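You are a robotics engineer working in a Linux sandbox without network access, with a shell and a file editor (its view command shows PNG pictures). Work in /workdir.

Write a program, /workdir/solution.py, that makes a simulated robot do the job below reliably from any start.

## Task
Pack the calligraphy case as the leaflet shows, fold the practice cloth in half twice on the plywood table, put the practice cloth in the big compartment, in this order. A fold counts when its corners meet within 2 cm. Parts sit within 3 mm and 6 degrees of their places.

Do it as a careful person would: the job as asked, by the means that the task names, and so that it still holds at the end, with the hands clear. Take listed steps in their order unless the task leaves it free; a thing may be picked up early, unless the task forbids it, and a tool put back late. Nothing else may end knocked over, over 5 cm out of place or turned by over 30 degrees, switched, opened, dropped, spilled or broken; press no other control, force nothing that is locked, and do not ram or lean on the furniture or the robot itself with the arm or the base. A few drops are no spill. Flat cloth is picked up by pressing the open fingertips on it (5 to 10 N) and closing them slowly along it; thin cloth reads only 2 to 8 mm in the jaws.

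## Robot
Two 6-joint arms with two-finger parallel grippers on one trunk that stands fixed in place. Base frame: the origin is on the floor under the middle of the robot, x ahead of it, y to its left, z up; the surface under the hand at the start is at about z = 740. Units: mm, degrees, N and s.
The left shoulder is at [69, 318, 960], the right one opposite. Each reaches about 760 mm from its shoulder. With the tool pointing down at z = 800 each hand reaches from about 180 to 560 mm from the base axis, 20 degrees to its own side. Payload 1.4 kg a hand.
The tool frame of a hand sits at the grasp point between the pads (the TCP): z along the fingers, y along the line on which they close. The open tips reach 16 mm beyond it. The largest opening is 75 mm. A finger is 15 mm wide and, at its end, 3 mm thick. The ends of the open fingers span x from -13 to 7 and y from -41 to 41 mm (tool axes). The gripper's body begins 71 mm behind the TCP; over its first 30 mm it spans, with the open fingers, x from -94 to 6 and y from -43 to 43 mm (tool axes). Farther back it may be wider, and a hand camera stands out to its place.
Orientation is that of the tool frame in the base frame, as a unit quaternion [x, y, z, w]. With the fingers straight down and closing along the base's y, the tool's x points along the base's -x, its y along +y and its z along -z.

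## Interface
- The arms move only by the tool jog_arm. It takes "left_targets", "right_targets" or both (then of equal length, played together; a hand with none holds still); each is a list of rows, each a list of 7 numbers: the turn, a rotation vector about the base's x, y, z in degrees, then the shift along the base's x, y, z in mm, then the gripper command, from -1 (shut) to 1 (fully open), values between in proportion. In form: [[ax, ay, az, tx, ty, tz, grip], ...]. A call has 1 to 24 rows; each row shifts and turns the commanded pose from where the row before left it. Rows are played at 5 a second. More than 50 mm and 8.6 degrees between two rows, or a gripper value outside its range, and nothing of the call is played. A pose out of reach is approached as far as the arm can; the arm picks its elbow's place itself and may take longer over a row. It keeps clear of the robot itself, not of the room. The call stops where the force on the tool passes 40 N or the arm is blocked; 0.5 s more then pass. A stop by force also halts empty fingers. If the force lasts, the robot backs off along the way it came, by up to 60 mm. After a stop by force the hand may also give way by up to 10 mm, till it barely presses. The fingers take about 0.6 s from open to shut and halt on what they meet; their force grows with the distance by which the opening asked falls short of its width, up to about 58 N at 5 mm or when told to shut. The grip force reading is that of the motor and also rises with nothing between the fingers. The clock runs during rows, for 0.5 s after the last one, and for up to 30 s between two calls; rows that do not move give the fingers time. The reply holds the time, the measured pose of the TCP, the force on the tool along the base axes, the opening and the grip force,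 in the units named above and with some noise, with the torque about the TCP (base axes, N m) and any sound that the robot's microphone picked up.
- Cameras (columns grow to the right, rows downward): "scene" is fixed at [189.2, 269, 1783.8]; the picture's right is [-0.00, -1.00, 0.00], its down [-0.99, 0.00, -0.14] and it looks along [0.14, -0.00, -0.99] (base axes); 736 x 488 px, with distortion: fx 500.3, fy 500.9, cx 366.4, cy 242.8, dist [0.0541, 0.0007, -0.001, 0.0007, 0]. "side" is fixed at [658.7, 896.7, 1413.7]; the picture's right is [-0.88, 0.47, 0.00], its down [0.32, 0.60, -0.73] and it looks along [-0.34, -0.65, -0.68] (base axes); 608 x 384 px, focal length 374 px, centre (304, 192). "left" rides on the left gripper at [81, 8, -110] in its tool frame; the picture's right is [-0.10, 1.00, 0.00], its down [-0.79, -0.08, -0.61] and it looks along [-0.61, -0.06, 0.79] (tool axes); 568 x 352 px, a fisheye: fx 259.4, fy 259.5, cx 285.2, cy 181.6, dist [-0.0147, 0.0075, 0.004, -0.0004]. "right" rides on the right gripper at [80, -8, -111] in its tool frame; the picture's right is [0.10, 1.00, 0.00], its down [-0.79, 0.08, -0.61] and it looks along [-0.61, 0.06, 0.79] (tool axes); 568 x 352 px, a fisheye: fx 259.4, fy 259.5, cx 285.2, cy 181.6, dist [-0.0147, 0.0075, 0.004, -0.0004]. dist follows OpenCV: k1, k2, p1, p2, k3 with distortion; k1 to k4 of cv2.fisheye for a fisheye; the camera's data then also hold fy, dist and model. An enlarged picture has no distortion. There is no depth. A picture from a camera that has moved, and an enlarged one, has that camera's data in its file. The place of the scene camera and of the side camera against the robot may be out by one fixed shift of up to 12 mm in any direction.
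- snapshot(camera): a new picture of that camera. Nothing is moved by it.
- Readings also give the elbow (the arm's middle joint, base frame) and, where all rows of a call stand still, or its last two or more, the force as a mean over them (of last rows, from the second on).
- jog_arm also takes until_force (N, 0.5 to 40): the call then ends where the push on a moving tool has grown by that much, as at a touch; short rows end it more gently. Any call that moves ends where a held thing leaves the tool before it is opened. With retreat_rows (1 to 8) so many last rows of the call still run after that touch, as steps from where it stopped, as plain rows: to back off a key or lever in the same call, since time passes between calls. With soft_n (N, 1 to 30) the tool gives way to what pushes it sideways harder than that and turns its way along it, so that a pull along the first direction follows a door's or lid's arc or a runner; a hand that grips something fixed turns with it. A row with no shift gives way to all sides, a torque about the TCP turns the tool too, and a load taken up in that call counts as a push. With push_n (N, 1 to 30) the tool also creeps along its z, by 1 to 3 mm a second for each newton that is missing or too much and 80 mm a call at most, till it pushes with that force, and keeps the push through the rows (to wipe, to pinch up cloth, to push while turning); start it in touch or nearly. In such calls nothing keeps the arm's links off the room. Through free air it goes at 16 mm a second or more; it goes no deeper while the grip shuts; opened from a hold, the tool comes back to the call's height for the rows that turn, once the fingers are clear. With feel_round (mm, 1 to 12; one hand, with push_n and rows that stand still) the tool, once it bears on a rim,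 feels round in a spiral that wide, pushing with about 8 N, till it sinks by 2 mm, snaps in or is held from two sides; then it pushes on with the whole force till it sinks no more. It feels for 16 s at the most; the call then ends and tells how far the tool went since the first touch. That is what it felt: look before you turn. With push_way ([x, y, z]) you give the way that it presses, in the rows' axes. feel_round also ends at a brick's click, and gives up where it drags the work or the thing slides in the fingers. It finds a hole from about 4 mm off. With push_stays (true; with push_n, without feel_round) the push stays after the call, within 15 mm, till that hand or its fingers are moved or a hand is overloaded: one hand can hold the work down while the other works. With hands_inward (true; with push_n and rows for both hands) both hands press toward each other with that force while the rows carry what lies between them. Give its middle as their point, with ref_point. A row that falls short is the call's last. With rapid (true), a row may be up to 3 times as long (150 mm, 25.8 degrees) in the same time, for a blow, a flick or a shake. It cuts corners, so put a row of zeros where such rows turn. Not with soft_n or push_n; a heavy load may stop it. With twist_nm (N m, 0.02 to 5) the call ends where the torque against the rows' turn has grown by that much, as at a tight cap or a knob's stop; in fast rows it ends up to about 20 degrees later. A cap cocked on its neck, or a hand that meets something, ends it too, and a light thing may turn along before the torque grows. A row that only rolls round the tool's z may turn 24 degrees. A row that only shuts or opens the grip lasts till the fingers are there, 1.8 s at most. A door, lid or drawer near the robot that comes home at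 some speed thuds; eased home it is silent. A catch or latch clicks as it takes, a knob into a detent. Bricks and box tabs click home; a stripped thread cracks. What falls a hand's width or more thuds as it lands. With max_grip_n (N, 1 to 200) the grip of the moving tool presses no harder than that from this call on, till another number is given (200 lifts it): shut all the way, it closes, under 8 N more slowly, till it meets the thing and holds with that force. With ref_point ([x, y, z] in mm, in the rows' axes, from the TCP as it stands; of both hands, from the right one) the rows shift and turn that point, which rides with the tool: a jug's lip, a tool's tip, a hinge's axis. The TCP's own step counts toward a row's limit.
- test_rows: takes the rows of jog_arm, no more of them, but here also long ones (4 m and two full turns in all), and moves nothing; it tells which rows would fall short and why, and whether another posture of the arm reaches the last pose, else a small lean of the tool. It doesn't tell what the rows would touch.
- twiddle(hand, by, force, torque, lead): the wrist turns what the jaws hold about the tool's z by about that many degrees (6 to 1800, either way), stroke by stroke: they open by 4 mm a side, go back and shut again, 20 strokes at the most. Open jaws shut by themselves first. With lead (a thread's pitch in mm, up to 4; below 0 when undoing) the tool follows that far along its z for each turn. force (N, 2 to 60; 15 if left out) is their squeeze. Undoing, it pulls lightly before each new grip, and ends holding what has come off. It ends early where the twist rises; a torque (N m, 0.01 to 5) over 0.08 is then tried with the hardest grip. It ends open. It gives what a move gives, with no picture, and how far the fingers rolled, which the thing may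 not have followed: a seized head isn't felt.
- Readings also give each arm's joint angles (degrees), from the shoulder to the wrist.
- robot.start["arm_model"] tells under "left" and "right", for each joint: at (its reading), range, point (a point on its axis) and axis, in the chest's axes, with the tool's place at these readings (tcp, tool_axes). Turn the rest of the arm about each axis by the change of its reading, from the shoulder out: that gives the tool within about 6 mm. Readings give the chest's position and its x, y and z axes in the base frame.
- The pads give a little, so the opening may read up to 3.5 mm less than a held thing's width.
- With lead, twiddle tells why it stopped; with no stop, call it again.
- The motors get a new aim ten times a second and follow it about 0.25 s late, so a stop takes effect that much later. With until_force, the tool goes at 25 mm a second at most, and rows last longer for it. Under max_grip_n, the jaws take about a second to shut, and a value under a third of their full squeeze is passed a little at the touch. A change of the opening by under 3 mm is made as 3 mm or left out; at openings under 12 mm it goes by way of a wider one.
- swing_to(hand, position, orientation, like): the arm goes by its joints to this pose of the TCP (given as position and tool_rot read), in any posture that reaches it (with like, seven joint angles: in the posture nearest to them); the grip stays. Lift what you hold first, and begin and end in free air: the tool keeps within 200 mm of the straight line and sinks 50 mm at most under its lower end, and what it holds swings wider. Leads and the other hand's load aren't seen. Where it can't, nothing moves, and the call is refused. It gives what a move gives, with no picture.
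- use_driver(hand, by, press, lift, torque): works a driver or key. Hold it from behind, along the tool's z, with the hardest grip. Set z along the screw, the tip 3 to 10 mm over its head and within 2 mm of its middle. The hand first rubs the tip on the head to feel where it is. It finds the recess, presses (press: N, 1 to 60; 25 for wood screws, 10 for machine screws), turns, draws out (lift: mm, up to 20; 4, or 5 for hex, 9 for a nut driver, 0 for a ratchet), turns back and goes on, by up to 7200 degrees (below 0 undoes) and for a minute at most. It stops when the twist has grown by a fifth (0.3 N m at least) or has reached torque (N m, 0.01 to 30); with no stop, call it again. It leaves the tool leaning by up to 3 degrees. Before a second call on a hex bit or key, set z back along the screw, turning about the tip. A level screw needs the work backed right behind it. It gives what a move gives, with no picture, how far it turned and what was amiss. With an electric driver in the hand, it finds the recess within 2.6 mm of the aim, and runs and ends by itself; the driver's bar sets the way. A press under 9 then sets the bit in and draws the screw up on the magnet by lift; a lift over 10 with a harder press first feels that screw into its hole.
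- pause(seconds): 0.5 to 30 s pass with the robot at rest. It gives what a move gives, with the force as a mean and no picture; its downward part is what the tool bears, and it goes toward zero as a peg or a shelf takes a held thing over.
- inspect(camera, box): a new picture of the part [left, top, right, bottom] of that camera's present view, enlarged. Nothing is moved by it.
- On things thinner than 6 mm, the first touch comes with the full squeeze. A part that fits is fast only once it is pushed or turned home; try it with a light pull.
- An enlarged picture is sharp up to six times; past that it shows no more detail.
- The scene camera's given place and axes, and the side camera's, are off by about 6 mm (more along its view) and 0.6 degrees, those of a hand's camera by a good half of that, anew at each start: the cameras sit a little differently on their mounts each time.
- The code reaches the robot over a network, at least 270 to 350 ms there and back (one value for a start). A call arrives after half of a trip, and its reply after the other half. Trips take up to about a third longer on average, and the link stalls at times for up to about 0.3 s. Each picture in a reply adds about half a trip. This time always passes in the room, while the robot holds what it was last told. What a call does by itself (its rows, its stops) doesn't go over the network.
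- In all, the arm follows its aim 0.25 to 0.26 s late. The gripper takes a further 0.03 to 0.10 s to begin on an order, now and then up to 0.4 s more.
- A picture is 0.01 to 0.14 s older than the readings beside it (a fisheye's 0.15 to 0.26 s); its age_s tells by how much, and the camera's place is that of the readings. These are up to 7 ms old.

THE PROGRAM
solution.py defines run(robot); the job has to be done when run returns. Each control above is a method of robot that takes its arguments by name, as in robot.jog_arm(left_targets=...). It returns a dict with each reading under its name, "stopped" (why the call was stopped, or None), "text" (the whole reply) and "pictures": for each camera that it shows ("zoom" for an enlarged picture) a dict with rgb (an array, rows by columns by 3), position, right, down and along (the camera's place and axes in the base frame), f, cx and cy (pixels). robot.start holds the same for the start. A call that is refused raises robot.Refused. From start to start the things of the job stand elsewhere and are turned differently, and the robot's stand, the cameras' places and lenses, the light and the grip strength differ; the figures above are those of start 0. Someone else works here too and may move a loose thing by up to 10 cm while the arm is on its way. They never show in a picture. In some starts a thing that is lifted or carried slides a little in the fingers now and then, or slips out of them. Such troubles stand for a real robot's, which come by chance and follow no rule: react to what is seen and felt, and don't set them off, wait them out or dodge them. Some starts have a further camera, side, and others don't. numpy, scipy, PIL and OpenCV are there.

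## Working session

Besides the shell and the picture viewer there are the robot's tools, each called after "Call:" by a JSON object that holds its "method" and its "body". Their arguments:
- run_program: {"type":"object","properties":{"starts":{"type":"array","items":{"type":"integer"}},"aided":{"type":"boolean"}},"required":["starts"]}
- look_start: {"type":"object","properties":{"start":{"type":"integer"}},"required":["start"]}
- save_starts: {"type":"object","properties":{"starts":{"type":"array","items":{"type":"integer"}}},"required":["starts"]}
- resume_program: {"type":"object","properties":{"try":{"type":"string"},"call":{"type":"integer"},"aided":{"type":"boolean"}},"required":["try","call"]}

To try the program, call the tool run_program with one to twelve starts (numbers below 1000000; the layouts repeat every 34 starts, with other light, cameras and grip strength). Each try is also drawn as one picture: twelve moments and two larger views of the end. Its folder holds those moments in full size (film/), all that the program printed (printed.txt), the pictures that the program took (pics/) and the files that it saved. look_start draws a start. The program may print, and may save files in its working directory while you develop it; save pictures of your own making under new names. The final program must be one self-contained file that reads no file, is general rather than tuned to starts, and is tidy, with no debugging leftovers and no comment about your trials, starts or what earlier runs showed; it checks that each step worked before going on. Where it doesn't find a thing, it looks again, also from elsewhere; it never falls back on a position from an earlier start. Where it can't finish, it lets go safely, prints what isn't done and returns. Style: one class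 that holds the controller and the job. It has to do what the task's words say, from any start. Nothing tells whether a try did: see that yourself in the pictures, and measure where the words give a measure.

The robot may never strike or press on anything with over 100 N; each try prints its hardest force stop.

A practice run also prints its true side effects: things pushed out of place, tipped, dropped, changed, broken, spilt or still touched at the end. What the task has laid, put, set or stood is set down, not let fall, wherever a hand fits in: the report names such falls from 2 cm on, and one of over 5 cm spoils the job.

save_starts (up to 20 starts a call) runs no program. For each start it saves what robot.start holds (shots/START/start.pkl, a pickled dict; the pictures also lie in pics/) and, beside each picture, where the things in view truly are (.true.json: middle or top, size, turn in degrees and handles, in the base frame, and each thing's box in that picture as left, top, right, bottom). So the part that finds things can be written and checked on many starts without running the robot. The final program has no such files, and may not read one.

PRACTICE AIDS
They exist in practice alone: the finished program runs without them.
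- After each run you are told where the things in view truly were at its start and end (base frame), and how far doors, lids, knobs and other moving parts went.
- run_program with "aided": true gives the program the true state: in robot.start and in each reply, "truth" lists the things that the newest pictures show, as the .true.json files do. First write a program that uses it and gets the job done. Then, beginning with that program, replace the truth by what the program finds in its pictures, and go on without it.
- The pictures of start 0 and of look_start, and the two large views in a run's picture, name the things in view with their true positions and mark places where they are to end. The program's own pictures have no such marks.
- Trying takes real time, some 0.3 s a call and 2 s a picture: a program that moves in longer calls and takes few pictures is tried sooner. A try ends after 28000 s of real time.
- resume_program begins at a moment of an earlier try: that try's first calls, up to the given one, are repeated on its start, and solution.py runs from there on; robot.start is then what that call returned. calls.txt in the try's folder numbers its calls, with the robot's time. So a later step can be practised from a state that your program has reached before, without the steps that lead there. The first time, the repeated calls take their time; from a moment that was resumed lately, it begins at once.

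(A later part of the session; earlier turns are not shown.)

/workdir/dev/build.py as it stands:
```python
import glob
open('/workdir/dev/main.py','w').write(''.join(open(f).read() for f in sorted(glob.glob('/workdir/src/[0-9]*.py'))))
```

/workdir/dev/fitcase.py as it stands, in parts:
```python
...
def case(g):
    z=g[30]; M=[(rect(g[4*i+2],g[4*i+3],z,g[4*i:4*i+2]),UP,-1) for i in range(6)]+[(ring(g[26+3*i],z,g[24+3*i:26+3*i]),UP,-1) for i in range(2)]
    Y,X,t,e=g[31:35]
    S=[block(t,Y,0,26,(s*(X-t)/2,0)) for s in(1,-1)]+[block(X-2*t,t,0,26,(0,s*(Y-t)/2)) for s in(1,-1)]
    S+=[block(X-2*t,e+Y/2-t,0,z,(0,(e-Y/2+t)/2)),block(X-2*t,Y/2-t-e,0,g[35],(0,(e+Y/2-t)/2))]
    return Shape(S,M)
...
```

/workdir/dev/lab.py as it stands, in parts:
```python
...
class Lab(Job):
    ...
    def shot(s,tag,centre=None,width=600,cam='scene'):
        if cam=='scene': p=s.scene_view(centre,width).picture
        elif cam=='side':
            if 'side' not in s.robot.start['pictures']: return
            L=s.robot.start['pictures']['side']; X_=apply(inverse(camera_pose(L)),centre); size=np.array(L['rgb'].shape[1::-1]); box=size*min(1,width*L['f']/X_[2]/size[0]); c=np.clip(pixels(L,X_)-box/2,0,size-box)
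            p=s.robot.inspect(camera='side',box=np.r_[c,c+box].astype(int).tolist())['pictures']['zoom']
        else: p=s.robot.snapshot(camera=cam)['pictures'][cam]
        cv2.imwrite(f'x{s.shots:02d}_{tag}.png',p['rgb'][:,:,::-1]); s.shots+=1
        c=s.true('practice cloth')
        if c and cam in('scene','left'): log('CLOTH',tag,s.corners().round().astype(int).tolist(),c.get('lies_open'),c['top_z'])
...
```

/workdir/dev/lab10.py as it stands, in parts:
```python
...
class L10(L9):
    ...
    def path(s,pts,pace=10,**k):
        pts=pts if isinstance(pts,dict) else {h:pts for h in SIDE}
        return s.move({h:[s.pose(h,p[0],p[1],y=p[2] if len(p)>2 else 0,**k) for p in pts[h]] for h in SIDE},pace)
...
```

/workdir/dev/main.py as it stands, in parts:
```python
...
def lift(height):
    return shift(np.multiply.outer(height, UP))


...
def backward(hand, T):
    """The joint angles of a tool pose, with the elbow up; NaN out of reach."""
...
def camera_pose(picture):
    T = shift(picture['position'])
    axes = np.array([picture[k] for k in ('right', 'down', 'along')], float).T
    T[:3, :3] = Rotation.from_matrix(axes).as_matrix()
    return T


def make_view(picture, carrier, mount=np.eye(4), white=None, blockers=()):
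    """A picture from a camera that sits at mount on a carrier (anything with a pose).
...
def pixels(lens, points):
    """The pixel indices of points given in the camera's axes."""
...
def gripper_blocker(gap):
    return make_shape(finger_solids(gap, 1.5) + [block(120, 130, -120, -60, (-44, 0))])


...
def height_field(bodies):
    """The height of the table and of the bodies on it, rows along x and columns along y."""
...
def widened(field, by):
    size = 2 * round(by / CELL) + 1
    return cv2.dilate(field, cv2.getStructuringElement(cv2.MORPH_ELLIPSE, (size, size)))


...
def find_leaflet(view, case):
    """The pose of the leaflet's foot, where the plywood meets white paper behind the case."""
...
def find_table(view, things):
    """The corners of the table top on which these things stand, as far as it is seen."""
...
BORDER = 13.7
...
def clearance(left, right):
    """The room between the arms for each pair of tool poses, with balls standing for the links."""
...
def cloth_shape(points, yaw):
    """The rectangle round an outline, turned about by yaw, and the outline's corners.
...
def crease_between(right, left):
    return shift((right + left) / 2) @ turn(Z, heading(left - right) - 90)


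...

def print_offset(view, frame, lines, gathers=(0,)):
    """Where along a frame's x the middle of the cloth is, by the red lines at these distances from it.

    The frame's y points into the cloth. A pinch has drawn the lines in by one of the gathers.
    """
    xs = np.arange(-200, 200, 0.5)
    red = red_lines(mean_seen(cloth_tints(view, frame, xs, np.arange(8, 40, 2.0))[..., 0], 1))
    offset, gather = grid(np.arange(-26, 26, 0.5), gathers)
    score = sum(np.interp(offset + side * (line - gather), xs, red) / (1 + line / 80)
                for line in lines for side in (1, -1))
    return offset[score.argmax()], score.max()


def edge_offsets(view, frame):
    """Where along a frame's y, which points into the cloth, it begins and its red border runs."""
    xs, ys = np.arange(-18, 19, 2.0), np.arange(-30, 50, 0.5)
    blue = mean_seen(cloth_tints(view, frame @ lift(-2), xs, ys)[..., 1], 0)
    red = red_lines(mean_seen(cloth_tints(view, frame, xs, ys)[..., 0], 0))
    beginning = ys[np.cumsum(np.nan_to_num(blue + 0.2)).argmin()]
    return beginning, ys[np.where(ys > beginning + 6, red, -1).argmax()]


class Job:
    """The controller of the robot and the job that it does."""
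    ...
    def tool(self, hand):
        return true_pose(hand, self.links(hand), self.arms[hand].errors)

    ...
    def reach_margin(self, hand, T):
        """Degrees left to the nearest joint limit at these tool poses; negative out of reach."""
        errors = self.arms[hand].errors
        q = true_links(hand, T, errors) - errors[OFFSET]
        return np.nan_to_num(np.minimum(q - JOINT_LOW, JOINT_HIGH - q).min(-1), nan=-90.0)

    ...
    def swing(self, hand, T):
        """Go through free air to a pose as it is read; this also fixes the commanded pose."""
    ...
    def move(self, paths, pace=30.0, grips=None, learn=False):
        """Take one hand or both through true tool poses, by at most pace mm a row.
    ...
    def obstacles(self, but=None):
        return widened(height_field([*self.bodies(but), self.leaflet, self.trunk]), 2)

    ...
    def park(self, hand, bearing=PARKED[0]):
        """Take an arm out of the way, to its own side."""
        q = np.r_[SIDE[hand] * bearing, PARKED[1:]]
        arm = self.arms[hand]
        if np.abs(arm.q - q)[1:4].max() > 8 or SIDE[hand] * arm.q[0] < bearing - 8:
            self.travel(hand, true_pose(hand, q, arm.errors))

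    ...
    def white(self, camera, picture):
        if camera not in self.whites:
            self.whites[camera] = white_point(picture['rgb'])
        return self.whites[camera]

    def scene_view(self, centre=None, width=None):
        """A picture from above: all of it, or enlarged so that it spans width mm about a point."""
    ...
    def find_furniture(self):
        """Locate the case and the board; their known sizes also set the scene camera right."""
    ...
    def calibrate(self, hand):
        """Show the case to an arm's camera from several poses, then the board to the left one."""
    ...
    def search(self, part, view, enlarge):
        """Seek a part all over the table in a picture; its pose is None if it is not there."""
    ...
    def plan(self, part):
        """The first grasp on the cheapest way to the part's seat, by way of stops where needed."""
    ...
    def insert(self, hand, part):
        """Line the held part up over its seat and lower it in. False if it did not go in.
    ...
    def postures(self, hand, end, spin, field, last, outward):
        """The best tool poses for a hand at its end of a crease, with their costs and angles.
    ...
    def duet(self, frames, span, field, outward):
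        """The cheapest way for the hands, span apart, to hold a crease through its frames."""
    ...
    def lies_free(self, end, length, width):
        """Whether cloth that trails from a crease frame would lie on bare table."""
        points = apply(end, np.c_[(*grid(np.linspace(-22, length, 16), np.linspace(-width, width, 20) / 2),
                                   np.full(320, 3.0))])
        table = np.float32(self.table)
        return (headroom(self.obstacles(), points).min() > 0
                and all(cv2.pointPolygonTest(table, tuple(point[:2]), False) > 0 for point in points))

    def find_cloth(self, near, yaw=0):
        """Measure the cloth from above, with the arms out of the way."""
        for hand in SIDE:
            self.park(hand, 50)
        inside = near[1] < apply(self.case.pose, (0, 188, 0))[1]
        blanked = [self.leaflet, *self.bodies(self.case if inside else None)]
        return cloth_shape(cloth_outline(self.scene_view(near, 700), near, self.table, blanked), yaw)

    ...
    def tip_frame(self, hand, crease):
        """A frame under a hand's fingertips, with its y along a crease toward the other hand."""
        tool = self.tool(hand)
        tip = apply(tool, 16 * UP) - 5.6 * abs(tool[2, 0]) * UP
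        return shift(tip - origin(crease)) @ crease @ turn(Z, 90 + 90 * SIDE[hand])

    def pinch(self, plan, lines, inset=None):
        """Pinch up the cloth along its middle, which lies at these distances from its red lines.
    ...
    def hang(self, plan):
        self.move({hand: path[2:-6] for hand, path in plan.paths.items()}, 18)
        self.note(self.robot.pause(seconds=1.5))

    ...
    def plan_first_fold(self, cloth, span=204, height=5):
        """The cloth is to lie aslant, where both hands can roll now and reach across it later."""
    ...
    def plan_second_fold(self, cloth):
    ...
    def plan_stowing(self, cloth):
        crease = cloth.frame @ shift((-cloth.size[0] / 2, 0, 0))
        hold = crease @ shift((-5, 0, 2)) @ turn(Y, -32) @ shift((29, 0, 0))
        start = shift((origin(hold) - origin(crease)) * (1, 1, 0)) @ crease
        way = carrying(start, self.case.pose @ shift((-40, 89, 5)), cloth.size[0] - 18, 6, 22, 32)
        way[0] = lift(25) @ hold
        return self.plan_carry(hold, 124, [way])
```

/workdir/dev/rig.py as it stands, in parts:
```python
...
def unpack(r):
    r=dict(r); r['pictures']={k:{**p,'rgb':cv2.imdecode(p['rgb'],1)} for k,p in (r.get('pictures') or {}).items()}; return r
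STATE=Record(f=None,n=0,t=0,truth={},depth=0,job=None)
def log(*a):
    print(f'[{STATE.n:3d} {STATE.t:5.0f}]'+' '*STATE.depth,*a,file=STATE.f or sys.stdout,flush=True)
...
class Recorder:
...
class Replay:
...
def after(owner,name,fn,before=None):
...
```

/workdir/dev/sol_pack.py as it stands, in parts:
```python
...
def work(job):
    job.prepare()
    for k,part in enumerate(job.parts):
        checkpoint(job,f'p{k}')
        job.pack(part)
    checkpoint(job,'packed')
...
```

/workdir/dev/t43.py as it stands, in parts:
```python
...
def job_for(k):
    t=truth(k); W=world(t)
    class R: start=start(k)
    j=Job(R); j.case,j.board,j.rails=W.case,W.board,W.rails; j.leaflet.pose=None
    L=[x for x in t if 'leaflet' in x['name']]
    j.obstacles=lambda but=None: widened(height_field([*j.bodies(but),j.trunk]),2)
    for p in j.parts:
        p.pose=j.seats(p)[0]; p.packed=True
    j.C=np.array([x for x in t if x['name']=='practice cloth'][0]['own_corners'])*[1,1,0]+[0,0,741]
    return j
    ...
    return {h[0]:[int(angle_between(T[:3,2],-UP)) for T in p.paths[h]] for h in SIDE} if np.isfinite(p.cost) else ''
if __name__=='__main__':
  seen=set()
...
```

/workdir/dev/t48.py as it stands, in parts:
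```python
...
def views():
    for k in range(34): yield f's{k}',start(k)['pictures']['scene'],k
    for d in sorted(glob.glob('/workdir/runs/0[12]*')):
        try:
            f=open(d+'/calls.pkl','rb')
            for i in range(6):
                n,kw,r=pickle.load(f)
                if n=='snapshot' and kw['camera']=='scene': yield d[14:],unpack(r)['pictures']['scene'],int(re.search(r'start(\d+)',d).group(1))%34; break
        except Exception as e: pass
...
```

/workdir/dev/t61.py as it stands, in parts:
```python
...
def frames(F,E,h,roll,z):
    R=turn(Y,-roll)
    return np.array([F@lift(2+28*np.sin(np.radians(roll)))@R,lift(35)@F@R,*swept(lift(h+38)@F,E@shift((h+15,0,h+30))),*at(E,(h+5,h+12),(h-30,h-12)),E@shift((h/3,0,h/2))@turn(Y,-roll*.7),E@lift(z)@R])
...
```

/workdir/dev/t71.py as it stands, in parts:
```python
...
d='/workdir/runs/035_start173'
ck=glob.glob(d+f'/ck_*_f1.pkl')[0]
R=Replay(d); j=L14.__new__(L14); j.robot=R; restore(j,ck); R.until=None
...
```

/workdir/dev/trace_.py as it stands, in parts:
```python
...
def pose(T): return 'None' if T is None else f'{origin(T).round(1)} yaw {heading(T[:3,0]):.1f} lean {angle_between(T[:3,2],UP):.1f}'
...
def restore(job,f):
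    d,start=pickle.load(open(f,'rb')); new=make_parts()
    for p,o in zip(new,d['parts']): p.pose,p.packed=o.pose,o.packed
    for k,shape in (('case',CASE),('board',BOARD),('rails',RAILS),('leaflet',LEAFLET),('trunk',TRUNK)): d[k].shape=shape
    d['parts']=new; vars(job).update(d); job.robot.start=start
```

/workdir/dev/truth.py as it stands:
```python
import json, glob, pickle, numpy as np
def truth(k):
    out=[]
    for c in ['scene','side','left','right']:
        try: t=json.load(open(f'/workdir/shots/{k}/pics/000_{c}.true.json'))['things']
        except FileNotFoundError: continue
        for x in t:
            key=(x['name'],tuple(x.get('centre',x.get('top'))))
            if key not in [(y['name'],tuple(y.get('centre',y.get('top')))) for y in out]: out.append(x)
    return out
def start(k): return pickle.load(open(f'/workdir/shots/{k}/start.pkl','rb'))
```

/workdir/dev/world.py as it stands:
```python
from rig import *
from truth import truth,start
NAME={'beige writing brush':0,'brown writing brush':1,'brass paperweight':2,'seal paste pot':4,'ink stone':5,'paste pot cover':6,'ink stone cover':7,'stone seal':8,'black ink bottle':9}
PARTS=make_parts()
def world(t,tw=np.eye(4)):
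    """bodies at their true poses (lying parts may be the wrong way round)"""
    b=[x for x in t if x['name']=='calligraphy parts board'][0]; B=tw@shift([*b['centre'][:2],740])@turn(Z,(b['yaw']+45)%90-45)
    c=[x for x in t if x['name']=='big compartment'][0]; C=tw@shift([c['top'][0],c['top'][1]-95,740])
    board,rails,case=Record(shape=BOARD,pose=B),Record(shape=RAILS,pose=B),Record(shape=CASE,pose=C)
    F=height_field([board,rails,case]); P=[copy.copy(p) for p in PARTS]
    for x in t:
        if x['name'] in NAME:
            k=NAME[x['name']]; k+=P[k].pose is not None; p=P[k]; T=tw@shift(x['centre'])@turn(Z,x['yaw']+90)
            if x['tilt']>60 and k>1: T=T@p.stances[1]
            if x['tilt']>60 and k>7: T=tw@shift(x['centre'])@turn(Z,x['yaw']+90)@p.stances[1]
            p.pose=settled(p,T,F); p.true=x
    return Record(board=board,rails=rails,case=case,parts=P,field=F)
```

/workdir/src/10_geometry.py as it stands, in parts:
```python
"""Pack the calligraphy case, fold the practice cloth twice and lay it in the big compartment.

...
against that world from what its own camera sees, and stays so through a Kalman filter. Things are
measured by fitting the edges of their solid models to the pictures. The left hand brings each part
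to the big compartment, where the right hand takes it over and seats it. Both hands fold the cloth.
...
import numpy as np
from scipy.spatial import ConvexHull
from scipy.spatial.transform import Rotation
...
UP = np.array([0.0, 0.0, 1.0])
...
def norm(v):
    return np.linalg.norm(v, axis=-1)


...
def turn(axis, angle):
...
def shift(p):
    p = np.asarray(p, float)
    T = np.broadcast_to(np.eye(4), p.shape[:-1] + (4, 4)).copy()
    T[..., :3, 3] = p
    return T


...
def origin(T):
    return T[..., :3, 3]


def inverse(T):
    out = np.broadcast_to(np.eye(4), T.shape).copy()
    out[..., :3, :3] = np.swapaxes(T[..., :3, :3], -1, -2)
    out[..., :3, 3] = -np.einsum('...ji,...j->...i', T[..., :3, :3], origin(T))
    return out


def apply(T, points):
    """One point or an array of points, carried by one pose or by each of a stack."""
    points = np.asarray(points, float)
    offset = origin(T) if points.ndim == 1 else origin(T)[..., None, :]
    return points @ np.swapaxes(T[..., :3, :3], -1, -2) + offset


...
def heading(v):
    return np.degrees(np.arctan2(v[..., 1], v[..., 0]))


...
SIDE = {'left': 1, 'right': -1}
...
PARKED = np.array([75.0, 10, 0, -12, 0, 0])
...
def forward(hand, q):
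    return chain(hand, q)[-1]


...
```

```bash
cd /workdir; sed -i 's/^from scipy.spatial import ConvexHull/from scipy.ndimage import gaussian_filter1d\nfrom scipy.spatial import ConvexHull/' src/10_geometry.py; python dev/build.py
cat > dev/cl.py <<'E'
"""cloth lab harness"""
from trace_ import *
import re
def start_number(): return int(re.search(r'start(\d+)',os.getcwd()).group(1))
def c_(a): return str(np.round(a).astype(int).tolist()).replace(' ','')
def angles(plan,k):
    out=[]
    for h in SIDE:
        G=plan.frames[k]@plan.grips[h][k]; R=turn(Z,-heading(plan.frames[k][:3,0]))@G; z=R[:3,2]
        out+=[np.degrees(np.arcsin(-z[1]*SIDE[h])),np.degrees(np.arctan2(z[0],-z[2]))]
    return c_(out)
def about(plan): E=plan.frames[-1]; return f'c{plan.cost:.0f} end{c_(origin(E)[:2])}/{heading(E[:3,0]):.0f} sp{c_([-np.sign(plan.grips[h][0][1,0]) for h in SIDE])} {angles(plan,0)}{angles(plan,-5)}{angles(plan,-1)}'
class CL(Job):
    shots=0; tag='f1'; E=np.eye(4)
    def setup(s):
        for hand in SIDE: s.swing(hand, forward(hand, PARKED * [SIDE[hand], 1, 1, 1, 1, 1]))
        s.find_furniture(); T=s.robot.start['truth']; c=s.true('calligraphy case',T)
        s.tw=s.case.pose@inverse(shift([*c['centre'][:2],740])) if c else s.case.pose@inverse(shift([*(np.array(s.true('big compartment')['top'][:2])-(0,95)),740]))
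        for h in ('right','left'): s.calibrate(h); s.park(h,20)
        from world import world
        for p,q in zip(s.parts,world(T,s.tw).parts): p.pose=q.pose
    def true(s,name,t=None):
        x=[x for x in (t or STATE.truth) if x['name']==name]; return x[0] if x else None
    def corners(s):
        s.robot.snapshot(camera='scene'); return apply(s.tw,s.true('practice cloth')['own_corners'])
    def diff(s,C=None):
        C=s.corners() if C is None else C
        Q=apply(inverse(shift(origin(s.E))@turn(Z,heading(s.E[:3,0]))),C)[:,:2]
        return c_([Q[0]-Q[3],Q[1]-Q[2]]) if s.tag=='f1' else c_(Q[[0,2,1]]-Q[3])+f' spread {norm(C[:,None]-C).max():.0f}'
    def shot(s,tag,centre=None,width=480,cam='scene'):
        p=s.scene_view(centre,width).picture if cam=='scene' else s.robot.snapshot(camera=cam)['pictures'][cam]
        cv2.imwrite(f'x{s.shots:02d}_{tag}.png',p['rgb'][:,:,::-1]); s.shots+=1
    def shots2(s,tag):
        for h in SIDE: s.shot(s.tag+tag+'_'+h,cam=h)
    def hand_view(s,hand):
        v=Job.hand_view(s,hand); STATE.view=v; return v
    def gaps(s): return [s.arms[h].gap for h in SIDE]
def keepview(tag):
    j=STATE.job; cv2.imwrite(f'x{j.shots:02d}_{j.tag}{tag}.png',STATE.view.picture['rgb'][:,:,::-1]); j.shots+=1
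def po(r,view,frame,lines,*a): STATE.meas.append(f'x{r[0]:.1f}({r[1]:.2f})'); keepview('aim')
after(M,'print_offset',po); STATE.meas=[]
after(M,'edge_offsets',lambda r,view,frame:STATE.meas.append(f'e{r[0]:.1f}/{r[1]-BORDER:.1f}'))
def said():
    m=' '.join(STATE.meas); STATE.meas=[]; return m
def guard(robot,work,cls=CL):
    j=cls(Recorder(robot)); STATE.job=j
    try: work(j)
    except Exception as e: log(traceback.format_exc()); print('FAILED',repr(e)[:100])
E
cat > dev/t75.py <<'E'
from cl import *
from t43 import job_for
import sys
def full(k):
    j=job_for(k); del j.obstacles; p=j.robot.start['pictures']['scene']; whole=make_view(p,j.overhead,white=j.white('scene',p))
    j.leaflet.pose=find_leaflet(whole,j.case); j.table=find_table(whole,[j.case,j.board]); return j
def fake(frame,l,w): return cloth_shape(np.float32(apply(frame,[(x,y,0) for x in(-18,l-18) for y in(-w/2,w/2)])[:,:2]),heading(frame[:3,0]))
if __name__=='__main__':
  seen=set()
  for k in range(34):
    j=job_for(k); cx,cy=origin(j.case.pose)[:2].round()
    if (cx,cy) in seen: continue
    seen.add((cx,cy))
    if len(seen)%2!=int(sys.argv[1]): continue
    j=full(k); t=time.process_time(); print(k,int(cx),int(cy),end=' ')
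    try:
        p=j.plan_first_fold(cloth_shape(np.float32(j.C[:,:2]),0),int(sys.argv[2])); print(about(p))
        E=shift(origin(p.frames[-1])*(1,1,0)+741*UP)@turn(Z,heading(p.frames[-1][:3,0])); p=j.plan_second_fold(fake(E,171,274)); print('    ',about(p))
        E=shift(origin(p.frames[-1])*(1,1,0)+741*UP)@turn(Z,heading(p.frames[-1][:3,0])); p=j.plan_stowing(fake(E,137,171)); print('    ',about(p),round(time.process_time()-t),flush=True)
    except Exception as e: print('ERR',repr(e))
E
cd dev; time (python t75.py 0 204 > o1.txt 2>&1 & python t75.py 1 204 > o2.txt 2>&1; wait); cat o1.txt o2.txt
```

```text
1 398 -290 c26 end[380,29]/40 sp[-1,1] [10,0,15,0][10,46,15,46][10,31,15,31]
     c106 end[420,35]/-15 sp[1,1] [15,0,35,0][20,46,30,46][20,31,25,46]
     c128 end[358,-201]/0 sp[-1,1] [30,32,35,32][30,46,35,46][30,31,30,16] 11
5 448 -140 c44 end[380,179]/40 sp[-1,1] [0,0,30,0][5,46,20,51][5,36,20,31]
     c103 end[420,185]/-15 sp[1,1] [15,0,35,0][20,46,30,46][20,31,25,46]
     c137 end[408,-51]/0 sp[-1,1] [20,32,45,32][25,46,40,46][30,31,30,16] 12
7 348 -90 ERR ValueError('min() iterable argument is empty')
10 448 -190 c30 end[400,129]/40 sp[-1,1] [5,0,20,0][5,46,20,51][10,46,15,31]
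     c126 end[380,135]/-15 sp[1,1] [10,0,35,0][20,46,30,46][20,31,25,46]
     c133 end[408,-101]/0 sp[-1,1] [30,32,35,32][30,46,35,46][30,31,30,16] 12
16 498 -190 c47 end[440,129]/40 sp[-1,1] [0,0,30,0][10,46,15,56][15,46,10,31]
     c274 end[380,135]/-15 sp[1,1] [-5,0,45,0][20,46,30,46][20,31,25,46]
     c133 end[458,-101]/0 sp[-1,1] [30,32,35,32][30,46,35,46][30,31,30,16] 10
22 348 -140 c55 end[340,179]/40 sp[-1,1] [10,0,15,0][5,46,20,46][0,16,25,31]
     c70 end[420,185]/-15 sp[1,1] [20,0,30,0][25,51,20,41][20,31,25,46]
     c142 end[308,-51]/0 sp[-1,1] [20,32,45,32][25,46,40,46][30,26,30,16] 12
32 448 -240 c21 end[420,68]/48 sp[-1,1] [10,0,15,0][10,46,15,51][15,46,10,41]
     c117 end[380,85]/-15 sp[1,1] [10,0,35,0][20,46,30,46][20,31,25,46]
     c133 end[408,-151]/0 sp[-1,1] [30,32,35,32][30,46,35,46][30,31,30,16] 14
0 398 -140 c35 end[400,179]/40 sp[-1,1] [5,0,20,0][10,46,15,56][15,41,10,31]
     c131 end[420,185]/-15 sp[1,1] [10,0,35,0][20,46,30,46][20,31,25,46]
     c134 end[358,-51]/0 sp[-1,1] [20,32,45,32][25,46,40,46][30,31,30,16] 15
2 398 -190 c26 end[400,129]/40 sp[-1,1] [10,0,15,0][5,46,20,51][10,46,15,31]
     c127 end[420,135]/-15 sp[1,1] [10,0,35,0][20,46,30,46][20,31,25,46]
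     c128 end[358,-101]/0 sp[-1,1] [30,32,35,32][30,46,35,46][30,31,30,16] 12
6 348 -190 ERR RuntimeError('the arms cannot both reach the cloth')
9 348 -290 ERR ValueError('min() iterable argument is empty')
11 348 -240 ERR ValueError('min() iterable argument is empty')
21 398 -240 c20 end[400,68]/48 sp[-1,1] [10,0,15,0][10,46,15,46][15,36,10,41]
     c88 end[420,85]/0 sp[1,1] [15,0,35,0][25,51,20,41][20,31,25,46]
     c128 end[358,-151]/0 sp[-1,1] [30,32,35,32][30,46,35,46][30,31,30,16] 11
29 398 -90 c60 end[380,229]/40 sp[-1,1] [0,0,30,0][5,41,15,66][5,36,20,31]
     c129 end[380,235]/0 sp[1,1] [10,0,35,0][20,46,30,46][20,31,25,46]
     c128 end[358,-1]/0 sp[-1,1] [30,32,35,32][30,46,35,46][30,31,30,16] 12
real	1m34.968s
user	2m39.192s
sys	0m11.070s
```

```bash
cd /workdir/dev; cat > t76.py <<'E'
from t75 import *
from world import truth
ims=[]
for k in range(34):
    j=full(k); cx,cy=origin(j.case.pose)[:2].round(); P=apply(j.leaflet.pose,j.leaflet.shape.points); P=P[P[:,2]<760]
    L=[x for x in truth(k) if 'leaflet' in x['name']]
    print(k,int(cx),int(cy),c_(P[:,:2]-(cx,cy)), L[0]['centre'] if L else '',L[0]['yaw'] if L else '')
E
python t76.py | sort -k2,2n -k3,3n | cut -c1-150; grep -n "LEAFLET" -A2 ../src/30_things.py | head; grep -n "def find_leaflet" -A16 ../src/37_search.py
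```

```text
18 348 -290 [[286,3],[153,414],[476,65],[343,476]] [658.0, -44.0, 873.0] -73.0
9 348 -290 [[205,118],[190,550],[405,125],[390,557]] [658.0, 52.0, 873.0] -88.0
11 348 -240 [[226,188],[180,618],[424,209],[379,639]] [672.0, 151.0, 873.0] -84.0
17 348 -240 [[182,65],[213,496],[382,51],[412,482]] [648.0, 43.0, 873.0] -94.0
23 348 -240 [[222,110],[252,541],[421,96],[451,527]] [679.0, 70.0, 873.0] -95.0
25 348 -240 [[206,54],[236,485],[405,40],[435,471]] [665.0, 17.0, 873.0] -93.0
28 348 -240 [[216,8],[186,439],[416,22],[386,453]] [658.0, -14.0, 873.0] -86.0
19 348 -190 [[222,-8],[177,421],[421,12],[376,442]] [655.0, 20.0, 873.0] -83.0
6 348 -190 [[243,48],[198,478],[442,69],[397,499]] [674.0, 90.0, 873.0] -83.0
22 348 -140 [[190,4],[250,431],[388,-24],[448,404]] [671.0, 77.0, 873.0] -98.0
7 348 -90 [[126,31],[201,456],[323,-4],[398,421]] [622.0, 135.0, 873.0] -100.0
1 398 -290 [[197,165],[242,594],[395,144],[441,573]]  
21 398 -240 [[236,82],[251,513],[436,75],[451,506]]  
14 398 -190 [[188,100],[218,531],[387,86],[418,517]]  
2 398 -190 [[258,99],[228,529],[458,112],[427,543]]  
20 398 -190 [[170,80],[215,510],[368,59],[414,489]] [681.0, 98.0, 873.0] -97.0
26 398 -190 [[313,10],[166,416],[501,79],[354,485]]  
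27 398 -190 [[186,85],[276,508],[381,44],[471,466]]  
3 398 -190 [[266,120],[221,549],[465,141],[420,570]]  
33 398 -190 [[303,-6],[156,400],[491,62],[344,468]]  
4 398 -190 [[263,77],[203,504],[461,104],[401,532]]  
8 398 -190 [[217,132],[262,562],[416,111],[461,541]]  
0 398 -140 [[238,138],[238,570],[438,138],[438,570]]  
13 398 -140 [[202,78],[202,510],[402,78],[402,510]]  
15 398 -140 [[194,13],[224,444],[393,-1],[423,430]]  
30 398 -140 [[255,146],[225,577],[454,160],[424,591]]  
29 398 -90 [[255,136],[195,564],[453,164],[393,592]]  
32 448 -240 [[184,89],[214,520],[384,75],[414,506]]  
10 448 -190 [[233,70],[203,501],[433,84],[402,515]]  
12 448 -190 [[234,26],[188,456],[432,47],[387,476]]  
24 448 -190 [[200,50],[245,479],[398,29],[444,458]]  
31 448 -140 [[211,34],[196,466],[411,41],[396,473]]  
5 448 -140 [[226,39],[196,470],[426,53],[395,484]]  
16 498 -190 [[241,120],[241,552],[441,120],[441,552]]  
188:LEAFLET = make_shape([np.array([(x, y, z) for x, z in ((-5, 0), (195, 0), (185, 265))
189-                                for y in (-216, 216)], float)])
190-TRUNK = make_shape([block(246, 846, 0, 860, (40, 0)), block(130, 740, 0, 1000, (50, 0))])
75:def find_leaflet(view, case):
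76-    """The pose of the leaflet's foot, where the plywood meets white paper behind the case."""
77-    def paper(rgb):
78-        return likeness(rgb, view.white, ['white']) / 10 - likeness(rgb, view.white, ['plywood']) / 5
79-
80-    x, y = origin(case.pose)[:2]
81-    slab = find_slab(view, 30, 420, 5, paper, 3, (x + 135, y - 300), (x + 380, y + 900))
82-    return slab @ shift((-15, 0, 0))
83-
84-
85-def shadow(view, points, z):
86-    """Where the points appear on the plane at height z."""
87-    eye = origin(eye_pose(view))
88-    return (eye + (points - eye) * ((z - eye[2]) / (points[:, 2] - eye[2]))[:, None])[:, :2]
89-
90-
91-def find_table(view, things):
```

```bash
cd /workdir/dev; cat > t77.py <<'E'
from t75 import *
def rolls(p,k): return [int(x) for x in re.findall(r'-?\d+',angles(p,k))][1::2]
for k in (9,17,19,7,1,21,20,13,29,32,12,5,16)[int(sys.argv[1])::2]:
    j=full(k); cx,cy=origin(j.case.pose)[:2].round(); ob=j.obstacles(); j.obstacles=lambda:ob; fl=np.maximum(ob, widened(height_field([j.trunk]), 12))
    hold=shift(j.C.mean(0))@turn(Z,-1.4); out={}
    for fam,yaws in ((1,(40,52,64,76)),(-1,(-100,-88,-76,-64,-52))):
      for yaw in yaws:
        u=fam*np.array([np.cos(np.radians(yaw)),np.sin(np.radians(yaw))]); n=0
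        for x in np.arange(280,480,20):
            end=shift((x,cy+198+137*abs(u[0])+22*u[1],741))@turn(Z,yaw); E=end@turn(Z,90-90*fam)
            if not j.lies_free(E,175,274): continue
            n+=1
            if n>4 or (fam<0 and n>2): continue
            F=E@shift((66,0,0))@turn(Z,-90); q=j.duet([F],160,fl,25)
            if not np.isfinite(q.cost): continue
            o=int(re.findall(r'-?\d+',angles(q,0))[0])
            if o<20: continue
            for span in (136,170,204):
                p=j.duet([hold,end@shift((fam*170,0,131))@turn(Y,-fam*46),end@lift(5)@turn(Y,-fam*46)],span,fl,0)
                if np.isfinite(p.cost):
                    r=fam*np.array([rolls(p,1),rolls(p,2)]); key=(fam,span); v=(r.min(),f'{yaw}/{x}/{span}:{c_(r)}')
                    out[key]=max(out.get(key,(-99,'')),v)
    print(k,int(cx),int(cy),*[out[key][1].replace('],[','|') for key in sorted(out)],flush=True)
E
time (python t77.py 0 > o1.txt 2>&1 & python t77.py 1 > o2.txt 2>&1; wait); cat o1.txt o2.txt | tr -d '[]'
```

```text
9 348 -290 -64/400/136:6,56|-4,36 -52/400/170:21,56|11,31 -52/420/204:21,61|11,31
19 348 -190 -64/380/136:11,61|1,36 -76/380/170:11,66|-4,31 -64/400/204:21,56|6,31
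1 398 -290 -64/400/136:6,56|-4,36 -52/420/170:21,56|6,31 -64/400/204:11,56|1,31 40/360/136:46,46|31,31 40/360/170:46,46|21,36 40/360/204:46,46|21,31
20 398 -190 -76/400/136:11,66|-4,41 -88/380/170:6,61|-9,36 -64/420/204:16,56|6,31 40/360/136:46,46|31,31 52/380/170:41,51|21,36 52/380/204:46,46|21,26
29 398 -90 -76/380/136:16,71|1,41 -76/400/170:21,71|6,31 -64/400/204:26,61|16,31 64/400/136:31,76|36,36 52/380/170:46,71|26,31 52/380/204:46,71|26,31
12 448 -190 -100/420/136:11,71|-4,41 -88/420/170:11,61|-4,36 -76/420/204:21,56|1,31 52/400/136:46,51|36,41 64/420/170:46,61|41,31 64/440/204:41,61|41,31
16 498 -190 -100/460/136:26,71|-9,41 -100/460/170:26,61|-4,41 -100/460/204:21,66|1,41
17 348 -240 -64/380/136:11,61|1,36 -52/400/170:11,61|1,36 -64/380/204:11,56|6,36
7 348 -90 -76/360/136:21,71|1,41 -76/360/170:16,71|-4,36 -64/380/204:26,66|1,36
21 398 -240 -64/420/136:6,56|-4,36 -52/440/170:6,56|1,36 -64/440/204:16,61|1,31 52/400/136:46,46|36,36 52/400/170:41,51|36,31 52/400/204:46,46|26,31
13 398 -140 -64/420/136:11,61|1,36 -76/400/170:16,61|1,31 -64/420/204:21,51|11,26 64/400/136:46,61|26,31 52/380/170:46,56|26,31 64/400/204:46,61|21,31
32 448 -240 -64/460/136:6,61|-9,36 -88/420/170:6,66|-9,41 -64/460/204:11,56|-4,31 52/400/136:46,46|36,36 52/400/170:41,51|36,31 52/400/204:46,46|26,31
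5 448 -140 -100/420/136:21,71|1,41 -88/420/170:11,56|1,36 -76/460/204:26,51|6,21 64/420/136:41,71|36,36 64/440/170:41,71|36,31 64/440/204:41,76|41,31
real	0m44.313s
user	1m19.398s
sys	0m4.710s
```

```bash
cd /workdir/dev; cat > t77.py <<'E'
from t75 import *
def rolls(p,k): return [int(x) for x in re.findall(r'-?\d+',angles(p,k))][1::2]
for k in (9,17,19,7,22,18,20,29,32,16,1,5)[int(sys.argv[1])::2]:
    j=full(k); cx,cy=origin(j.case.pose)[:2].round(); ob=j.obstacles(); j.obstacles=lambda:ob; fl=np.maximum(ob, widened(height_field([j.trunk]), 12))
    hold=shift(j.C.mean(0))@turn(Z,-1.4); out={}; why={}
    for yaw in (58,66,74,82,90):
      for dy in (0,40,80,120):
        u=np.array([np.cos(np.radians(yaw)),np.sin(np.radians(yaw))]); n=0
        for x in np.arange(460,280,-15):
            E=end=shift((x,cy+196+dy+137*abs(u[0])+22*u[1],741))@turn(Z,yaw)
            if not j.lies_free(E,170,274): continue
            n+=1
            if n>3: continue
            F=E@shift((66,0,0))@turn(Z,-90); q=j.duet([F],160,fl,25)
            if not np.isfinite(q.cost): why['f2']=why.get('f2',0)+1; continue
            o=int(re.findall(r'-?\d+',angles(q,0))[0])
            if o<20: why['out']=why.get('out',0)+1; continue
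            for span in (136,170,204):
                p=j.duet([hold,end@shift((170,0,131))@turn(Y,-46),end@lift(5)@turn(Y,-46)],span,fl,0)
                if np.isfinite(p.cost):
                    r=np.array([rolls(p,1),rolls(p,2)]); key=span; v=(r.min(),f'{yaw}/{x}+{dy}/{span}:{c_(r)}')
                    out[key]=max(out.get(key,(-99,'')),v)
                else: why['lay']=why.get('lay',0)+1
    print(k,int(cx),int(cy),*[out[key][1].replace('],[','|') for key in sorted(out)],why,flush=True)
E
time (python t77.py 0 > o1.txt 2>&1 & python t77.py 1 > o2.txt 2>&1; wait); cat o1.txt o2.txt | tr -d '[]'
```

```text
9 348 -290 {'lay': 120}
19 348 -190 {'lay': 114}
22 348 -140 66/400+40/136:41,71|26,31 66/400+40/170:41,71|21,41 66/400+40/204:46,71|21,36 {'lay': 116}
20 398 -190 66/400+40/136:46,61|26,31 58/385+0/170:41,51|21,31 {'lay': 117}
32 448 -240 58/430+0/136:46,61|31,41 58/430+0/170:46,61|36,31 58/430+0/204:41,56|41,31 {'lay': 111}
1 398 -290 {'lay': 123}
17 348 -240 {'lay': 120}
7 348 -90 {'lay': 120}
18 348 -290 {'lay': 87}
29 398 -90 66/415+0/136:36,81|36,36 66/415+0/170:36,81|31,31 58/400+0/204:41,76|26,31 {'lay': 101, 'f2': 4}
16 498 -190 66/460+40/204:46,81|41,41 {'out': 1, 'lay': 38}
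5 448 -140 66/445+0/136:36,76|36,36 66/430+40/170:36,81|41,41 66/415+40/204:46,81|26,36 {'out': 1, 'lay': 100}
real	1m13.858s
user	1m55.326s
sys	0m7.692s
```

```bash
cd /workdir; cat > dev/lab15.py <<'E'
from cl import *
def frames_for(end,pts,roll,side=-1):
    P=np.array(pts,float); return end@shift(np.c_[side*P[:,0],0*P[:,0],P[:,1]])@turn(Y,-side*roll)
a=151
PATHS={
'std':[(a+40,a+8),(a+18,a-20),(a/2+20,a/2),(42,24),(25,8),(0,5)],
'shallow':[(a+75,a+8),(a+55,a-20),(a/2+55,a/2),(90,32),(45,16),(0,5)],
'sweep':[(a+90,a+5),(a+20,a-18),(a/2+20,a/2),(42,24),(25,8),(0,5)],
'high':[(a+75,a+8),(a+55,a-20),(a/2+55,a/2),(85,38),(20,36),(0,22)],
'flat':[(a+90,a+6),(a+45,a-22),(a/2+50,a/2+10),(70,45),(30,22),(0,8)],
'drop':[(a+20,a+8),(a+20,a-30),(a/2+20,a/2),(42,24),(25,8),(0,5)],
'long':[(a+90,a+8),(a+70,a-20),(a/2+70,a/2),(92,24),(75,6),(0,4)],
}
class L15(CL):
    def first(j,span,yaw=-72):
        cx,cy=origin(j.case.pose)[:2]; c=j.find_cloth(origin(j.case.pose)+(16,359,0)); hold=crease_between(*c.corners.mean(0))
        u=-np.array([np.cos(np.radians(yaw)),np.sin(np.radians(yaw))])
        j.end=end=shift((385,cy+200+137*abs(u[0])+22*u[1],741))@turn(Z,yaw); j.E=end@turn(Z,180); j.span=span
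        j.field=np.maximum(j.obstacles(),widened(height_field([j.trunk]),12))
        top=lift(a+36)@hold; down=end@shift((-a-40,0,a+22)); st=np.linspace(0,1,6)
        across=shift(np.outer(st,origin(down-top)))@top@turn(Z,(yaw-heading(hold[:3,0]))*st)@turn(Y,25*st)
        j.plan=plan=j.duet(np.array([hold,lift(25)@hold,lift(a/2)@hold,*across,*frames_for(end,PATHS['std'],30)]),span,j.field,0)
        plan.paths={h:plan.frames@np.array(plan.grips[h]) for h in SIDE}; log('##',about(plan))
        j.pinch(plan,(0,79)); log('##',said(),j.gaps())
        for h in SIDE:
            v=j.hand_view(h); print_offset(v,lift(741-j.tip_frame(h,hold)[2,3])@j.tip_frame(h,hold),(79,158),np.arange(14,40,1.))
        j.hang(plan); H=j.corners(); log('## after',said(),'hang',c_(apply(j.tool('left'),16*UP)[2]-H[:,2]),j.diff(H))
    def again(j,name,roll=30,pace=8,film=False):
        pts=PATHS[name]; pts=[(a/2+20,a/2+20),(pts[0][0],a+22),*pts]; F=frames_for(j.end,pts,roll); spins=[-90*np.sign(j.plan.grips[h][0][1,0]) for h in SIDE]
        last=[(0,0),(0,0)]; P={h:[] for h in SIDE}; R=[]
        for f in F:
            l,r=both=[j.postures(h,f@shift((0,SIDE[h]*j.span/2,0)),s,j.field,x,0) for h,s,x in zip(SIDE,spins,last)]
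            room=clearance(l.poses,r.poses); costs=np.where(room>8,l.costs[:,None]+r.costs+np.maximum(0,35-room)/2,np.inf); ch=np.unravel_index(costs.argmin(),costs.shape)
            last=[o.angles[k] for o,k in zip(both,ch)]; R.append([roll+x[1] for x in last])
            for h,o,k in zip(SIDE,both,ch): P[h].append(o.poses[k])
        low=apply(j.tool('left'),16*UP)[2]<800
        j.move({h:P[h][0 if low else 1:2] for h in P},18); j.robot.pause(seconds=1.5); out=[j.diff()]
        for k0,k1 in((2,4),(4,5),(5,6),(6,8)):
            j.move({h:P[h][k0:k1] for h in P},pace); out.append(j.diff())
            if film: j.shot(f'{name}{k1}',origin(j.end)+(0,90,50),520,'side' if 'side' in j.robot.start['pictures'] else 'scene')
        j.shot(name+'_left',cam='left')
        log('##',name.ljust(7),c_(R[3]),c_(R[-1]),*[o.replace('],[','|').strip('[]').ljust(14) for o in out])
    def shot(s,tag,centre=None,width=480,cam='scene'):
        if cam!='side': return CL.shot(s,tag,centre,width,cam)
        L=s.robot.start['pictures']['side']; X_=apply(inverse(camera_pose(L)),centre); size=np.array(L['rgb'].shape[1::-1]); box=size*min(1,width*L['f']/X_[2]/size[0]); c=np.clip(pixels(L,X_)-box/2,0,size-box)
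        cv2.imwrite(f'x{s.shots:02d}_{tag}.png',s.robot.inspect(camera='side',box=np.r_[c,c+box].astype(int).tolist())['pictures']['zoom']['rgb'][:,:,::-1]); s.shots+=1
E
cat > solution.py <<'E'
import sys; sys.path.insert(0,'/workdir/dev')
from lab15 import *
def work(j):
    j.setup(); n=start_number()//34%8; names=list(PATHS)
    j.first((204,238,170,204,204,238,170,204)[n])
    for k in range(7): j.again(names[(n+k)%7],film=k<2)
def run(robot): guard(robot,work,L15)
E
cat > dev/t78.py <<'E'
from lab15 import *
from t75 import full
j=full(3); j.__class__=L15; j.robot.pause=lambda **k:0
j.find_cloth=lambda near:cloth_shape(np.float32(j.C[:,:2]),0); j.corners=lambda:j.C
for m in('pinch','hand_view','hang','shot'): setattr(j,m,lambda *a,**k:1)
import lab15; lab15.print_offset=lambda *a:0
def mv(paths,*a,**k): assert all(j.reach_margin(h,np.reshape(p,(-1,4,4))).min()>-2.5 for h,p in paths.items())
j.move=mv
for span in(170,204,238):
    j.first(span)
    for n in PATHS: j.again(n)
E
cd dev; python t78.py | cut -c1-110
python - <<'E'
from cl import *
import glob
for st,f in ((207,'f1'),(3,'f1'),(37,'f2'),(3,'f2')):
    d=f'/workdir/runs/036_start{st}'; ck=glob.glob(d+'/ck_*_f1.pkl')[0]; R=Replay(d); j=CL.__new__(CL); j.robot=R; restore(j,ck); STATE.job=j
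    import cl; cl.keepview=lambda t:0
    for h in SIDE:
        im=cv2.imread(glob.glob(d+f'/x*_{f}open_{h}.png')[0])[:,:,::-1]
        p=[unpack(c[2])['pictures'][h] for c in R.c if c[0]=='snapshot' and c[1]['camera']==h]; p=[x for x in p if (x['rgb']==im).all()][0]
        arm=j.arms[h]; arm.q=backward(h,camera_pose(p)@inverse(arm.given_mount)); v=make_view(p,Record(pose=j.tool(h)),arm.mount,j.whites[h],[gripper_blocker(50)])
        T=j.tool(h); cr=turn(Z,heading(T[:3,1]*np.sign(T[0,1])));  fr=j.tip_frame(h,cr)
        t=time.process_time(); print(st,f,h,print_offset(v,fr,(0,79) if f=='f1' else (41.1,123.3)),edge_offsets(v,fr),round(time.process_time()-t,2))
E
```

```text
[  0     0] ## c147 end[385,73]/-72 sp[1,1] [30,0,10,0][5,-5,25,-45][15,10,15,-25]
[  0     0] ##  [75.0, 75.0]
[  0     0] ## after  hang [237,237,237,237] [[115,323],[114,324]]
[  0     0] ## std     [5,45] [-10,25] 115,323|114,324 115,323|114,324 115,323|114,324 115,323|114,324 115,323
[  0     0] ## shallow [5,50] [-10,25] 115,323|114,324 115,323|114,324 115,323|114,324 115,323|114,324 115,323
[  0     0] ## sweep   [5,45] [-10,25] 115,323|114,324 115,323|114,324 115,323|114,324 115,323|114,324 115,323
[  0     0] ## high    [5,50] [0,40] 115,323|114,324 115,323|114,324 115,323|114,324 115,323|114,324 115,323|1
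[  0     0] ## flat    [5,50] [0,40] 115,323|114,324 115,323|114,324 115,323|114,324 115,323|114,324 115,323|1
[  0     0] ## drop    [5,45] [-10,25] 115,323|114,324 115,323|114,324 115,323|114,324 115,323|114,324 115,323
[  0     0] ## long    [5,50] [-10,20] 115,323|114,324 115,323|114,324 115,323|114,324 115,323|114,324 115,323
[  0     0] ## c103 end[385,73]/-72 sp[1,1] [15,0,15,0][0,-10,20,-50][10,5,15,-25]
[  0     0] ##  [75.0, 75.0]
[  0     0] ## after  hang [237,237,237,237] [[115,323],[114,324]]
[  0     0] ## std     [10,50] [-5,25] 115,323|114,324 115,323|114,324 115,323|114,324 115,323|114,324 115,323
[  0     0] ## shallow [5,45] [-5,25] 115,323|114,324 115,323|114,324 115,323|114,324 115,323|114,324 115,323|
[  0     0] ## sweep   [10,50] [-5,25] 115,323|114,324 115,323|114,324 115,323|114,324 115,323|114,324 115,323
[  0     0] ## high    [5,45] [0,35] 115,323|114,324 115,323|114,324 115,323|114,324 115,323|114,324 115,323|1
[  0     0] ## flat    [5,45] [0,30] 115,323|114,324 115,323|114,324 115,323|114,324 115,323|114,324 115,323|1
[  0     0] ## drop    [15,55] [-5,25] 115,323|114,324 115,323|114,324 115,323|114,324 115,323|114,324 115,323
[  0     0] ## long    [5,45] [-5,25] 115,323|114,324 115,323|114,324 115,323|114,324 115,323|114,324 115,323|
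[  0     0] ## c82 end[385,73]/-72 sp[1,1] [5,0,10,0][-5,-15,10,-50][5,5,5,-20]
[  0     0] ##  [75.0, 75.0]
[  0     0] ## after  hang [237,237,237,237] [[115,323],[114,324]]
[  0     0] ## std     [10,45] [-5,20] 115,323|114,324 115,323|114,324 115,323|114,324 115,323|114,324 115,323
[  0     0] ## shallow [10,45] [-5,20] 115,323|114,324 115,323|114,324 115,323|114,324 115,323|114,324 115,323
[  0     0] ## sweep   [5,40] [-5,20] 115,323|114,324 115,323|114,324 115,323|114,324 115,323|114,324 115,323|
[  0     0] ## high    [10,45] [5,40] 115,323|114,324 115,323|114,324 115,323|114,324 115,323|114,324 115,323|
[  0     0] ## flat    [10,45] [-5,20] 115,323|114,324 115,323|114,324 115,323|114,324 115,323|114,324 115,323
[  0     0] ## drop    [10,40] [-5,20] 115,323|114,324 115,323|114,324 115,323|114,324 115,323|114,324 115,323
[  0     0] ## long    [10,50] [-5,20] 115,323|114,324 115,323|114,324 115,323|114,324 115,323|114,324 115,323
207 f1 left (np.float64(-0.5), np.float64(0.6279993853813081)) (np.float64(-14.0), np.float64(2.5)) 0.04
207 f1 right (np.float64(-5.5), np.float64(0.4048794281671991)) (np.float64(-25.5), np.float64(-11.5)) 0.04
3 f1 left (np.float64(-2.5), np.float64(0.6273773512642926)) (np.float64(-15.5), np.float64(0.5)) 0.04
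3 f1 right (np.float64(-2.0), np.float64(0.43036345831395373)) (np.float64(-24.5), np.float64(-10.5)) 0.04
37 f2 left (np.float64(2.5), np.float64(0.09242927976457152)) (np.float64(-11.0), np.float64(18.0)) 0.04
37 f2 right (np.float64(-7.0), np.float64(0.11831388788709081)) (np.float64(-2.5), np.float64(49.5)) 0.04
3 f2 left (np.float64(1.0), np.float64(0.09281074840941808)) (np.float64(-8.5), np.float64(17.5)) 0.04
3 f2 right (np.float64(-5.0), np.float64(0.20858175438817106)) (np.float64(-30.0), np.float64(6.5)) 0.04
```

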